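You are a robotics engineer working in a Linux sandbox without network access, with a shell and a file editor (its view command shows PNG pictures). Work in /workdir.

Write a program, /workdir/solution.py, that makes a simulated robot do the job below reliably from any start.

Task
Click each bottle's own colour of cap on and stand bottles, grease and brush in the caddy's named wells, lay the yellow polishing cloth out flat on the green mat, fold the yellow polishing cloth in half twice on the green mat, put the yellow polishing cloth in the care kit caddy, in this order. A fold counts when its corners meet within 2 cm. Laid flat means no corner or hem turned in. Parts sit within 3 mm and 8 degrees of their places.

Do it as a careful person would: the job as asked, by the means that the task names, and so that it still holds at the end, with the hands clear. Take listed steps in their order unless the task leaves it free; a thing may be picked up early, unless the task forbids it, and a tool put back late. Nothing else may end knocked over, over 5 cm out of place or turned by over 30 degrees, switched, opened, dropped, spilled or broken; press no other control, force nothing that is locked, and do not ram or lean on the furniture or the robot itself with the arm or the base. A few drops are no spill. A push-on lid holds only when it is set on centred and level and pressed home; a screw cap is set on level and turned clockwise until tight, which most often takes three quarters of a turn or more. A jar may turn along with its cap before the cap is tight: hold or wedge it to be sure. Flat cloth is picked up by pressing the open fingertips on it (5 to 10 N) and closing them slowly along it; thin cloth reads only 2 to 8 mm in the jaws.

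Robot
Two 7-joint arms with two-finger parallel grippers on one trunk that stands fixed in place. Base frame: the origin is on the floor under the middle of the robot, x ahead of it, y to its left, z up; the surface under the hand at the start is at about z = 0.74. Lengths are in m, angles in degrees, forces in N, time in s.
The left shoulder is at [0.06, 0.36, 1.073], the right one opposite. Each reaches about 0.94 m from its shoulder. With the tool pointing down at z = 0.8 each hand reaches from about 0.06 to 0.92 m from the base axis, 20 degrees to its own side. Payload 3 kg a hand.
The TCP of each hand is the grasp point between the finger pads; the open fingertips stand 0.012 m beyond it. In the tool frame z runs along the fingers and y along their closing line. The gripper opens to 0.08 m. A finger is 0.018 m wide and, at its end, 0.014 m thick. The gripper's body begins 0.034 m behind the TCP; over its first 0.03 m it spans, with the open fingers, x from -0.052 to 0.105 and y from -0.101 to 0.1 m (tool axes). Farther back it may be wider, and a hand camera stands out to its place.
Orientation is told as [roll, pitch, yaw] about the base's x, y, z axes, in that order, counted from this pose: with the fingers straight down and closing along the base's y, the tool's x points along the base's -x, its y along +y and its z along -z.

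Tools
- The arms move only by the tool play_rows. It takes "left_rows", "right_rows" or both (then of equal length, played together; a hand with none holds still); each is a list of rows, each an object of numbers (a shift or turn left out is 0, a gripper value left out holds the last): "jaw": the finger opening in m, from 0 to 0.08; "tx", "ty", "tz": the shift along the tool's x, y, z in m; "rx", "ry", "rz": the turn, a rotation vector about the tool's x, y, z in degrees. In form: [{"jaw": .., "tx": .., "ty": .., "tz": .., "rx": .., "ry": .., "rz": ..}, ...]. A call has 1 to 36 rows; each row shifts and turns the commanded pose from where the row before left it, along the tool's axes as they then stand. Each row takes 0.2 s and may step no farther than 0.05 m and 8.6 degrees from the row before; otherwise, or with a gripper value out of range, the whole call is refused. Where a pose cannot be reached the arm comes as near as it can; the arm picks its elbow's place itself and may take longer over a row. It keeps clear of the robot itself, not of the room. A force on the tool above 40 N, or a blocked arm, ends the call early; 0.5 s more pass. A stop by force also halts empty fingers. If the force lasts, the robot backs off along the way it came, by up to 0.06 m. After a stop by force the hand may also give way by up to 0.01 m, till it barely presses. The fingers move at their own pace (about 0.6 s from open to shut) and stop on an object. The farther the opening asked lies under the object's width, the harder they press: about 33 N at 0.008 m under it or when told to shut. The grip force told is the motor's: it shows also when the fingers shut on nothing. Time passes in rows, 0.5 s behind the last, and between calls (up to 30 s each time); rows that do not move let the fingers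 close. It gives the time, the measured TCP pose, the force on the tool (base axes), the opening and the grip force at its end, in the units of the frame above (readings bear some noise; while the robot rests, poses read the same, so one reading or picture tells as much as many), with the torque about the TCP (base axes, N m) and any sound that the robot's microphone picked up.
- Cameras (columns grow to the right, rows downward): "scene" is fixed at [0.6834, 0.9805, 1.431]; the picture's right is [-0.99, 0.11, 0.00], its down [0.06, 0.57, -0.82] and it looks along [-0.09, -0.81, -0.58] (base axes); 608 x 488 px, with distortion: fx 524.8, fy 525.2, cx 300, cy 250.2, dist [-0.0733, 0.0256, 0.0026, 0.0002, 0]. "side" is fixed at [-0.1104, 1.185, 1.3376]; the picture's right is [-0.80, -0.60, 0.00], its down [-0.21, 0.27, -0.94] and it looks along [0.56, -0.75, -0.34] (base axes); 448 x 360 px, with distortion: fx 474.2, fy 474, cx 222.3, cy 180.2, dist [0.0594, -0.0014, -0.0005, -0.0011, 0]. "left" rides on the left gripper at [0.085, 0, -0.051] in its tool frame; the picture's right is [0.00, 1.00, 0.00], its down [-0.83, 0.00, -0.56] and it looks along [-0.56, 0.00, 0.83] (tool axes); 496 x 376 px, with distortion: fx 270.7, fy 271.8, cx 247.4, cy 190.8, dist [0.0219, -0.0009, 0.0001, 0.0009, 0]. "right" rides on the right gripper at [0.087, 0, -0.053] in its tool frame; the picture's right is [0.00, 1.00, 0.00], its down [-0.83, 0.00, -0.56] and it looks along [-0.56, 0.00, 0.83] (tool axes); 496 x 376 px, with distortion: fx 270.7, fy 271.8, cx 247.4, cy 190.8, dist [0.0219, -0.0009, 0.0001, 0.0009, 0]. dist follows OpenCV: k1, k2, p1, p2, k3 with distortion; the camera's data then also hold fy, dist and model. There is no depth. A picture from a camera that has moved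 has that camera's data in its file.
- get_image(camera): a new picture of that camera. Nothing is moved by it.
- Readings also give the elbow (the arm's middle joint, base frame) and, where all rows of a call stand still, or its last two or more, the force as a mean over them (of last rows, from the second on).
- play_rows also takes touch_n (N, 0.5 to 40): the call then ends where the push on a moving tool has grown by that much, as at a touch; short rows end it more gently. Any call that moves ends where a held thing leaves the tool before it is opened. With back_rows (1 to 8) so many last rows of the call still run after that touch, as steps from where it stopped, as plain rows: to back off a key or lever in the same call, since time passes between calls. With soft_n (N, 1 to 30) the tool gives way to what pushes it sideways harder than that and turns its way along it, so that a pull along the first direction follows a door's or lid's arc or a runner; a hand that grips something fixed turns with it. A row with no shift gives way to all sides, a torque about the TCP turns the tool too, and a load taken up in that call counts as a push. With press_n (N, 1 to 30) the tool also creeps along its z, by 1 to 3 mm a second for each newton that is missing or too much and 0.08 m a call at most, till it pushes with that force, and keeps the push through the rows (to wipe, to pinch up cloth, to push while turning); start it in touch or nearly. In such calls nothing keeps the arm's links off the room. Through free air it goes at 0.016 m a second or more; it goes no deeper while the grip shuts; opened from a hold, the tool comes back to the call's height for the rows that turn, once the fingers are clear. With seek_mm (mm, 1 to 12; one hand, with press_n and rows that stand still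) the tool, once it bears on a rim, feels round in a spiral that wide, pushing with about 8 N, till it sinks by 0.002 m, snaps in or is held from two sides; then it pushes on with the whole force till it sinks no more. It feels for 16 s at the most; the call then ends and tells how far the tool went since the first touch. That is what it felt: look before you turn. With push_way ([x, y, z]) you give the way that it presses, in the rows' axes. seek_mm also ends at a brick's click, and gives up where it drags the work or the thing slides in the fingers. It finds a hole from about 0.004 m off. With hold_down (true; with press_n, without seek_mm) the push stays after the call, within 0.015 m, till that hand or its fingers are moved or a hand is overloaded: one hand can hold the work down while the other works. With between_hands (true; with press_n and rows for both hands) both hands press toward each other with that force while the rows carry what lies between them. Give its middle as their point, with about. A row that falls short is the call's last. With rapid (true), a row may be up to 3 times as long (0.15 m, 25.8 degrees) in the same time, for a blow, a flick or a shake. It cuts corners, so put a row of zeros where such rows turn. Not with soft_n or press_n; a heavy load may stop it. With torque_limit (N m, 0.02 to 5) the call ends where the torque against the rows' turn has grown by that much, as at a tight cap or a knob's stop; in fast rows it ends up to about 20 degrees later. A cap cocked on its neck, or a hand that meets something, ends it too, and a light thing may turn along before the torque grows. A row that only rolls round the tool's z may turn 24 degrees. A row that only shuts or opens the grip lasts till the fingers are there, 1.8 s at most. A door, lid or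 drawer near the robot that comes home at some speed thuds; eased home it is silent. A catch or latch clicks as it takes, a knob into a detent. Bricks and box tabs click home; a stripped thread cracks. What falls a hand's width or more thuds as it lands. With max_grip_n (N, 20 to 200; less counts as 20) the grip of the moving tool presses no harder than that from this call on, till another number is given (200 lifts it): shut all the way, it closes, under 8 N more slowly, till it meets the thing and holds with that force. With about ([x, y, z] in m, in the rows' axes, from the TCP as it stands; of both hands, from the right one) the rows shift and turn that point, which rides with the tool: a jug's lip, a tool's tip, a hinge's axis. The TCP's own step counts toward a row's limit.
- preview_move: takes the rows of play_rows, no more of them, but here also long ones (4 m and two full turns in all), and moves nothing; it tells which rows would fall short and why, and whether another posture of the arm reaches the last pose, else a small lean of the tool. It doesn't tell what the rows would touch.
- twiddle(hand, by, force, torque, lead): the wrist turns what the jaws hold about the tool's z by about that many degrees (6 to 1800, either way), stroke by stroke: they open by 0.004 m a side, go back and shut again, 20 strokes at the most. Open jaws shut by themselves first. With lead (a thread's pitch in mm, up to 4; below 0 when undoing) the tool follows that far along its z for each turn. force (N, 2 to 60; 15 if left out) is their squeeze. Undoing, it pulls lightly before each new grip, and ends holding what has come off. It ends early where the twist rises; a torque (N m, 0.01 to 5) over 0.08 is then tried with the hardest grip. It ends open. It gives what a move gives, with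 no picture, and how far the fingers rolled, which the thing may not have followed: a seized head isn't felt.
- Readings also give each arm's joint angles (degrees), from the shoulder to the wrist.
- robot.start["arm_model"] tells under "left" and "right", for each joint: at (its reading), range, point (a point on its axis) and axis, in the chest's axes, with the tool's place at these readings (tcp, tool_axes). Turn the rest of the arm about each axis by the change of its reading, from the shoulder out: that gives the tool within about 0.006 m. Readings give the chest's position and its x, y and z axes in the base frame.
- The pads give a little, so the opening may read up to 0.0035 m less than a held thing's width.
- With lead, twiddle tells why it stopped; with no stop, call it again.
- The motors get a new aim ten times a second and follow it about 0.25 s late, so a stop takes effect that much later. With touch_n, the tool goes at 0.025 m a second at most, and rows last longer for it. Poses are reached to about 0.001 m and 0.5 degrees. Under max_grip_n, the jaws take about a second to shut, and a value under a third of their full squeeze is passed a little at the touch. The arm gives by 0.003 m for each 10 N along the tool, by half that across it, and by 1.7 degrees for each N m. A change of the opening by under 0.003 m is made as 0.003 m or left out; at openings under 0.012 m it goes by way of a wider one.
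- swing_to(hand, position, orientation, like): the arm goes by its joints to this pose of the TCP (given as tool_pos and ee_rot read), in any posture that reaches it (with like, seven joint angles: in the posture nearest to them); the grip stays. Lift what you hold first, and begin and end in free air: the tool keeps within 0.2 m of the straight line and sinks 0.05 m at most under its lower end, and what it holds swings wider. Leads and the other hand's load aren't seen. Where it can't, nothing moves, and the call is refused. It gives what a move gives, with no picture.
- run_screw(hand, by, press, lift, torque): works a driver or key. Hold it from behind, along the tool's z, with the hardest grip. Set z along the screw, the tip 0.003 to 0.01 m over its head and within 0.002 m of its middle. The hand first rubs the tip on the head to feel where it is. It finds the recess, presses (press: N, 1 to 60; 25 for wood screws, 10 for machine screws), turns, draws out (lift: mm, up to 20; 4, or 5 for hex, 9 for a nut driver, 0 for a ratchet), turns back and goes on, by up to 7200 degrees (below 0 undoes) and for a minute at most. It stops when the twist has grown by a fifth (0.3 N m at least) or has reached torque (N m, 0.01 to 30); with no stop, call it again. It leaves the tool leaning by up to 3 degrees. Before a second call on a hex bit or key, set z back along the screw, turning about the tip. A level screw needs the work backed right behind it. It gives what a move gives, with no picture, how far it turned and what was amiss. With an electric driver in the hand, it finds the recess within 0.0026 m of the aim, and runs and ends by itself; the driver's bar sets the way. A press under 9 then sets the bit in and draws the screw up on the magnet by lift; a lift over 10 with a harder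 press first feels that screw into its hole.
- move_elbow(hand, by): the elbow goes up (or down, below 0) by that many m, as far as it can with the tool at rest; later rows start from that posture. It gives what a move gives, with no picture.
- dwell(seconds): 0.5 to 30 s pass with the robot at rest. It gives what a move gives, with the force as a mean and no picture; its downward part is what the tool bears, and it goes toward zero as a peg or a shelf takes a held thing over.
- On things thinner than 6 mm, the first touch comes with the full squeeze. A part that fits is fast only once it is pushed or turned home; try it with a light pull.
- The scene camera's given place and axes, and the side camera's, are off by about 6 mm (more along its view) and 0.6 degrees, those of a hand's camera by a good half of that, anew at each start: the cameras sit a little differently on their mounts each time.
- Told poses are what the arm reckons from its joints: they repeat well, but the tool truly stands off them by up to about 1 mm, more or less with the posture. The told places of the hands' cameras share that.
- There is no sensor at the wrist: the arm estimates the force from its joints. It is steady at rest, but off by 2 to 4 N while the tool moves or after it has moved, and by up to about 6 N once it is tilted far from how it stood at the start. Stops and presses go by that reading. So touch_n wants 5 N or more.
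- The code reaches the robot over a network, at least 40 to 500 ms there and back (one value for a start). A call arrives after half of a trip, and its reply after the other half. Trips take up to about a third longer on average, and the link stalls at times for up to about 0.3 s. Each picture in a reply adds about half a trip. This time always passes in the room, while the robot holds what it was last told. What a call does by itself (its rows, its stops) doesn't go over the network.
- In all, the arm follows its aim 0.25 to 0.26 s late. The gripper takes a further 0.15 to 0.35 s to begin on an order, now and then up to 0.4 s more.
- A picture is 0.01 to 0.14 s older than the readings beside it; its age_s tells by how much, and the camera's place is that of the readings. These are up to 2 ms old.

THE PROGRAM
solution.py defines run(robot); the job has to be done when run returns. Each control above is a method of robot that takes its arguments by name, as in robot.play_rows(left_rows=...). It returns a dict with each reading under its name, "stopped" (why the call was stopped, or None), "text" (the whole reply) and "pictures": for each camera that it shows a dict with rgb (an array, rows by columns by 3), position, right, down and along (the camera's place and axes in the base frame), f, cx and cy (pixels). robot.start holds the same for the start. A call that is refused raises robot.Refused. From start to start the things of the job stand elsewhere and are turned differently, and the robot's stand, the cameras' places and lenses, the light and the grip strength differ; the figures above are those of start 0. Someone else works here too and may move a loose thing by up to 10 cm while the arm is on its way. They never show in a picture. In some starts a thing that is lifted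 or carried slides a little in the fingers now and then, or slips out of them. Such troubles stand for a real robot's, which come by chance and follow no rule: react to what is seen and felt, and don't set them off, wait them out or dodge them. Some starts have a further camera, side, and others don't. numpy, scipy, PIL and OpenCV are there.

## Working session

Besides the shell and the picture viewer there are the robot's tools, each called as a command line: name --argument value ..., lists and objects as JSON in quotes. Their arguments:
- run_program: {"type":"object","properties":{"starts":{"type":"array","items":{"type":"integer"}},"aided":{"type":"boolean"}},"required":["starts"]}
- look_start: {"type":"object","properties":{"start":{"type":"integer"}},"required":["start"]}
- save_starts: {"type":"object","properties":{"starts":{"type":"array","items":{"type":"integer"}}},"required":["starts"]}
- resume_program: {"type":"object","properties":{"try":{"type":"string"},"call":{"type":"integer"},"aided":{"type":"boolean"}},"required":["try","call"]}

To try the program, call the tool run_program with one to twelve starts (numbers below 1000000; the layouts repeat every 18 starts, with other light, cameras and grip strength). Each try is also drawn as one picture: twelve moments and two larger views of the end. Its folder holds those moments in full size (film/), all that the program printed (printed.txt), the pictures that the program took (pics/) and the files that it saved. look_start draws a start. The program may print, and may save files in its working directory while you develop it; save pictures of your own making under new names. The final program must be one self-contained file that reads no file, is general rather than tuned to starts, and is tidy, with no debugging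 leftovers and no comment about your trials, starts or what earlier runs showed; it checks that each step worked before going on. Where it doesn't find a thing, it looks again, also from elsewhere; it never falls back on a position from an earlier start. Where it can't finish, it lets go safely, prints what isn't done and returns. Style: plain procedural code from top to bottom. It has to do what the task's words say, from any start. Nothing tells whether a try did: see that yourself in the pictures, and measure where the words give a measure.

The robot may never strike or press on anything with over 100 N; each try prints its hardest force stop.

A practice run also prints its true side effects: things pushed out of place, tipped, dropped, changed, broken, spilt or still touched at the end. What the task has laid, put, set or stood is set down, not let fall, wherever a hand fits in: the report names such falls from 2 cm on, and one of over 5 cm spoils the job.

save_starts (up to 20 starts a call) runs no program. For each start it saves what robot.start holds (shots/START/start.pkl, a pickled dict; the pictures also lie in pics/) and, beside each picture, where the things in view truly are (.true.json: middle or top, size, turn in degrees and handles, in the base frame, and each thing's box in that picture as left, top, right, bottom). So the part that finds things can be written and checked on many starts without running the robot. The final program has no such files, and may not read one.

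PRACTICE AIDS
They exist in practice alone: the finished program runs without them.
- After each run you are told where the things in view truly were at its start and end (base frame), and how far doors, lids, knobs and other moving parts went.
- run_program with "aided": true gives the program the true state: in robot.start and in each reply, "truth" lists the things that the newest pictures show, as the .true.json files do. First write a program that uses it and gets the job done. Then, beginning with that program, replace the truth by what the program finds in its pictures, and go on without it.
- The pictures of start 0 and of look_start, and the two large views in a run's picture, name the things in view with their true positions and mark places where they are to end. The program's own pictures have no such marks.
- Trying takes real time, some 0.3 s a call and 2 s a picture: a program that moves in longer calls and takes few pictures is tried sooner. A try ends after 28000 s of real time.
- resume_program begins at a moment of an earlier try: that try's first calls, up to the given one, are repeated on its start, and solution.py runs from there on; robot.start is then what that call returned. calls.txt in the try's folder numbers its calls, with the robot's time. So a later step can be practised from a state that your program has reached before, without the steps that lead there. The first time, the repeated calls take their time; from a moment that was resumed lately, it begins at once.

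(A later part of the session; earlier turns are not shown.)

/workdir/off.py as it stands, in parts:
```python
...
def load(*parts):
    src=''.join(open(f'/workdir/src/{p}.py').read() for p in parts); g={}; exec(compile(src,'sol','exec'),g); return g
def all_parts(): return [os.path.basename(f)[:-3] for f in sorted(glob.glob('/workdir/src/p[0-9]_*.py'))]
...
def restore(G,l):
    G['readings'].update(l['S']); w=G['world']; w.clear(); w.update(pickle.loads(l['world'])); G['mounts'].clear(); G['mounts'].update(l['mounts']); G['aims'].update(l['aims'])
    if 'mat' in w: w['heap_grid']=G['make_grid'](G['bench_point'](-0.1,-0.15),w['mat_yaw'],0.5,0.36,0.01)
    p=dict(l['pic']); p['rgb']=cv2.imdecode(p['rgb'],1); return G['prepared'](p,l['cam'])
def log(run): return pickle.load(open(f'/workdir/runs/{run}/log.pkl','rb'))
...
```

View /workdir/v/a.png

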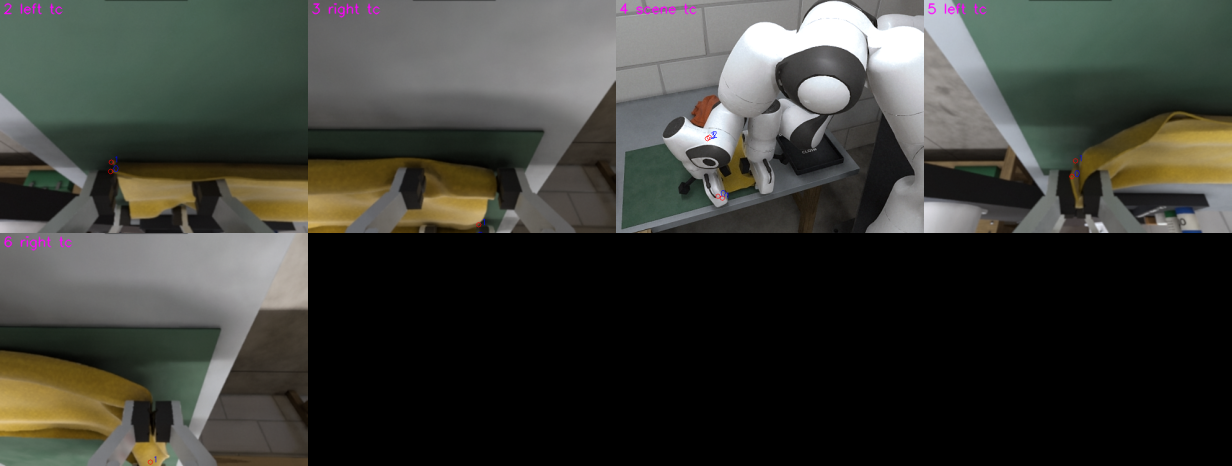

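```bash
cd /workdir && cat > t31.py <<'E'
from off import *
from scipy.spatial.transform import Rotation as R
G=load(*all_parts()); L=log('026_start1'); restore(G,L[16]); s=pickle.load(open('/workdir/shots/1/start.pkl','rb'))
def fk(h,q):
    m=s['arm_model'][h]; P=np.array(m['point']+[m['tcp']]); A=np.array(m['axis'])
    for k in range(7):
        r=R.from_rotvec(A[k]*np.radians(q[k]-m['at'][k])); P[k+1:]=P[k]+r.apply(P[k+1:]-P[k]); A[k+1:]=r.apply(A[k+1:]) if k<6 else A[k+1:]
    return P+[0,0,1.0732],A
b=lambda p:np.round([*G['bench_coords'](p),p[2]],3).tolist()
for run,ks in (('031_start1',[-2,-1]),('029_start1',range(14,24))):
  C=pickle.load(open(f'runs/{run}/calls.pkl','rb'))
  for k in ks:
    c=C[k]; G['readings'].update(c['S']); poses={h:G['measured_pose'](h) for h in G['HANDS']}; F={h:fk(h,c['S'][h+'_joint angles']) for h in poses}
    seg=lambda h:np.concatenate([np.linspace(F[h][0][3],F[h][0][4],20),np.linspace(F[h][0][4],F[h][0][6],5),np.linspace(F[h][0][6],F[h][0][7],10)[:5]])
    d=np.linalg.norm(seg('left')[:,None]-seg('right'),axis=2); i=np.unravel_index(d.argmin(),d.shape)
    print(run,c['S']['t'],'model %.3f'%G['arms_gap'](poses),'axis dist %.3f'%d.min(),int(i[0]),int(i[1]),'tcp',b(poses['left']),b(poses['right']),'j3',[c['S'][h+'_joint angles'][2] for h in poses])
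    if run[:3]=='031':
      for h in poses: print('   ',h,'elbow',b(F[h][0][3]),'wrist',b(F[h][0][4]),'model',b(G['wrist_of'](h,poses[h][:3],G['tool_axes'](poses[h]))),'j7',b(F[h][0][6]),c['S'][h+'_joint angles'])
E
python3 t31.py
```

```text
031_start1 874.0 model 0.003 axis dist 0.133 29 29 tcp [-0.084, 0.115, 0.795] [-0.191, 0.118, 0.789] j3 [20.8, 25.6]
    left elbow [-0.266, 0.354, 1.306] wrist [-0.082, 0.165, 1.015] model [-0.081, 0.167, 1.014] j7 [-0.05, 0.115, 0.89] [-28.9, 30.6, 20.8, 122.0, 1.6, 45.4, -145.6]
    right elbow [-0.662, -0.022, 1.092] wrist [-0.299, 0.083, 0.984] model [-0.304, 0.098, 0.982] j7 [-0.204, 0.118, 0.889] [46.0, 73.5, 25.6, 47.8, -31.6, 55.9, 23.9]
031_start1 877.6 model 0.007 axis dist 0.133 29 29 tcp [-0.083, 0.049, 0.886] [-0.189, 0.061, 0.871] j3 [-35.0, 27.4]
    left elbow [-0.372, 0.256, 1.318] wrist [-0.09, 0.08, 1.109] model [-0.074, 0.108, 1.103] j7 [-0.049, 0.049, 0.98] [28.9, 28.6, -35.0, 111.7, 32.0, 64.8, -159.1]
    right elbow [-0.67, -0.06, 1.159] wrist [-0.299, 0.031, 1.065] model [-0.304, 0.048, 1.064] j7 [-0.203, 0.061, 0.97] [38.7, 61.7, 27.4, 58.5, -29.9, 57.8, 20.8]
029_start1 899.4 model 0.012 axis dist 0.129 29 29 tcp [-0.138, 0.044, 0.762] [-0.245, 0.043, 0.763] j3 [57.7, 13.5]
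029_start1 900.7 model 0.013 axis dist 0.129 29 29 tcp [-0.138, 0.043, 0.823] [-0.246, 0.043, 0.822] j3 [65.3, 15.0]
029_start1 903.0 model 0.017 axis dist 0.130 29 29 tcp [-0.137, 0.044, 0.923] [-0.246, 0.043, 0.924] j3 [78.3, 17.1]
029_start1 907.1 model 0.540 axis dist 0.725 28 29 tcp [-0.138, 0.044, 0.922] [-0.719, -0.332, 1.098] j3 [78.3, -4.2]
029_start1 908.9 model 0.539 axis dist 0.723 22 29 tcp [-0.139, 0.043, 0.923] [-0.719, -0.332, 1.098] j3 [44.2, -4.0]
029_start1 914.0 model 0.531 axis dist 0.724 9 24 tcp [-0.032, -0.041, 1.062] [-0.718, -0.331, 1.098] j3 [17.3, -4.0]Traceback (most recent call last):
  File "/workdir/t31.py", line 13, in <module>
    c=C[k]; G['readings'].update(c['S']); poses={h:G['measured_pose'](h) for h in G['HANDS']}; F={h:fk(h,c['S'][h+'_joint angles']) for h in poses}
      ~^^^
IndexError: list index out of range
```

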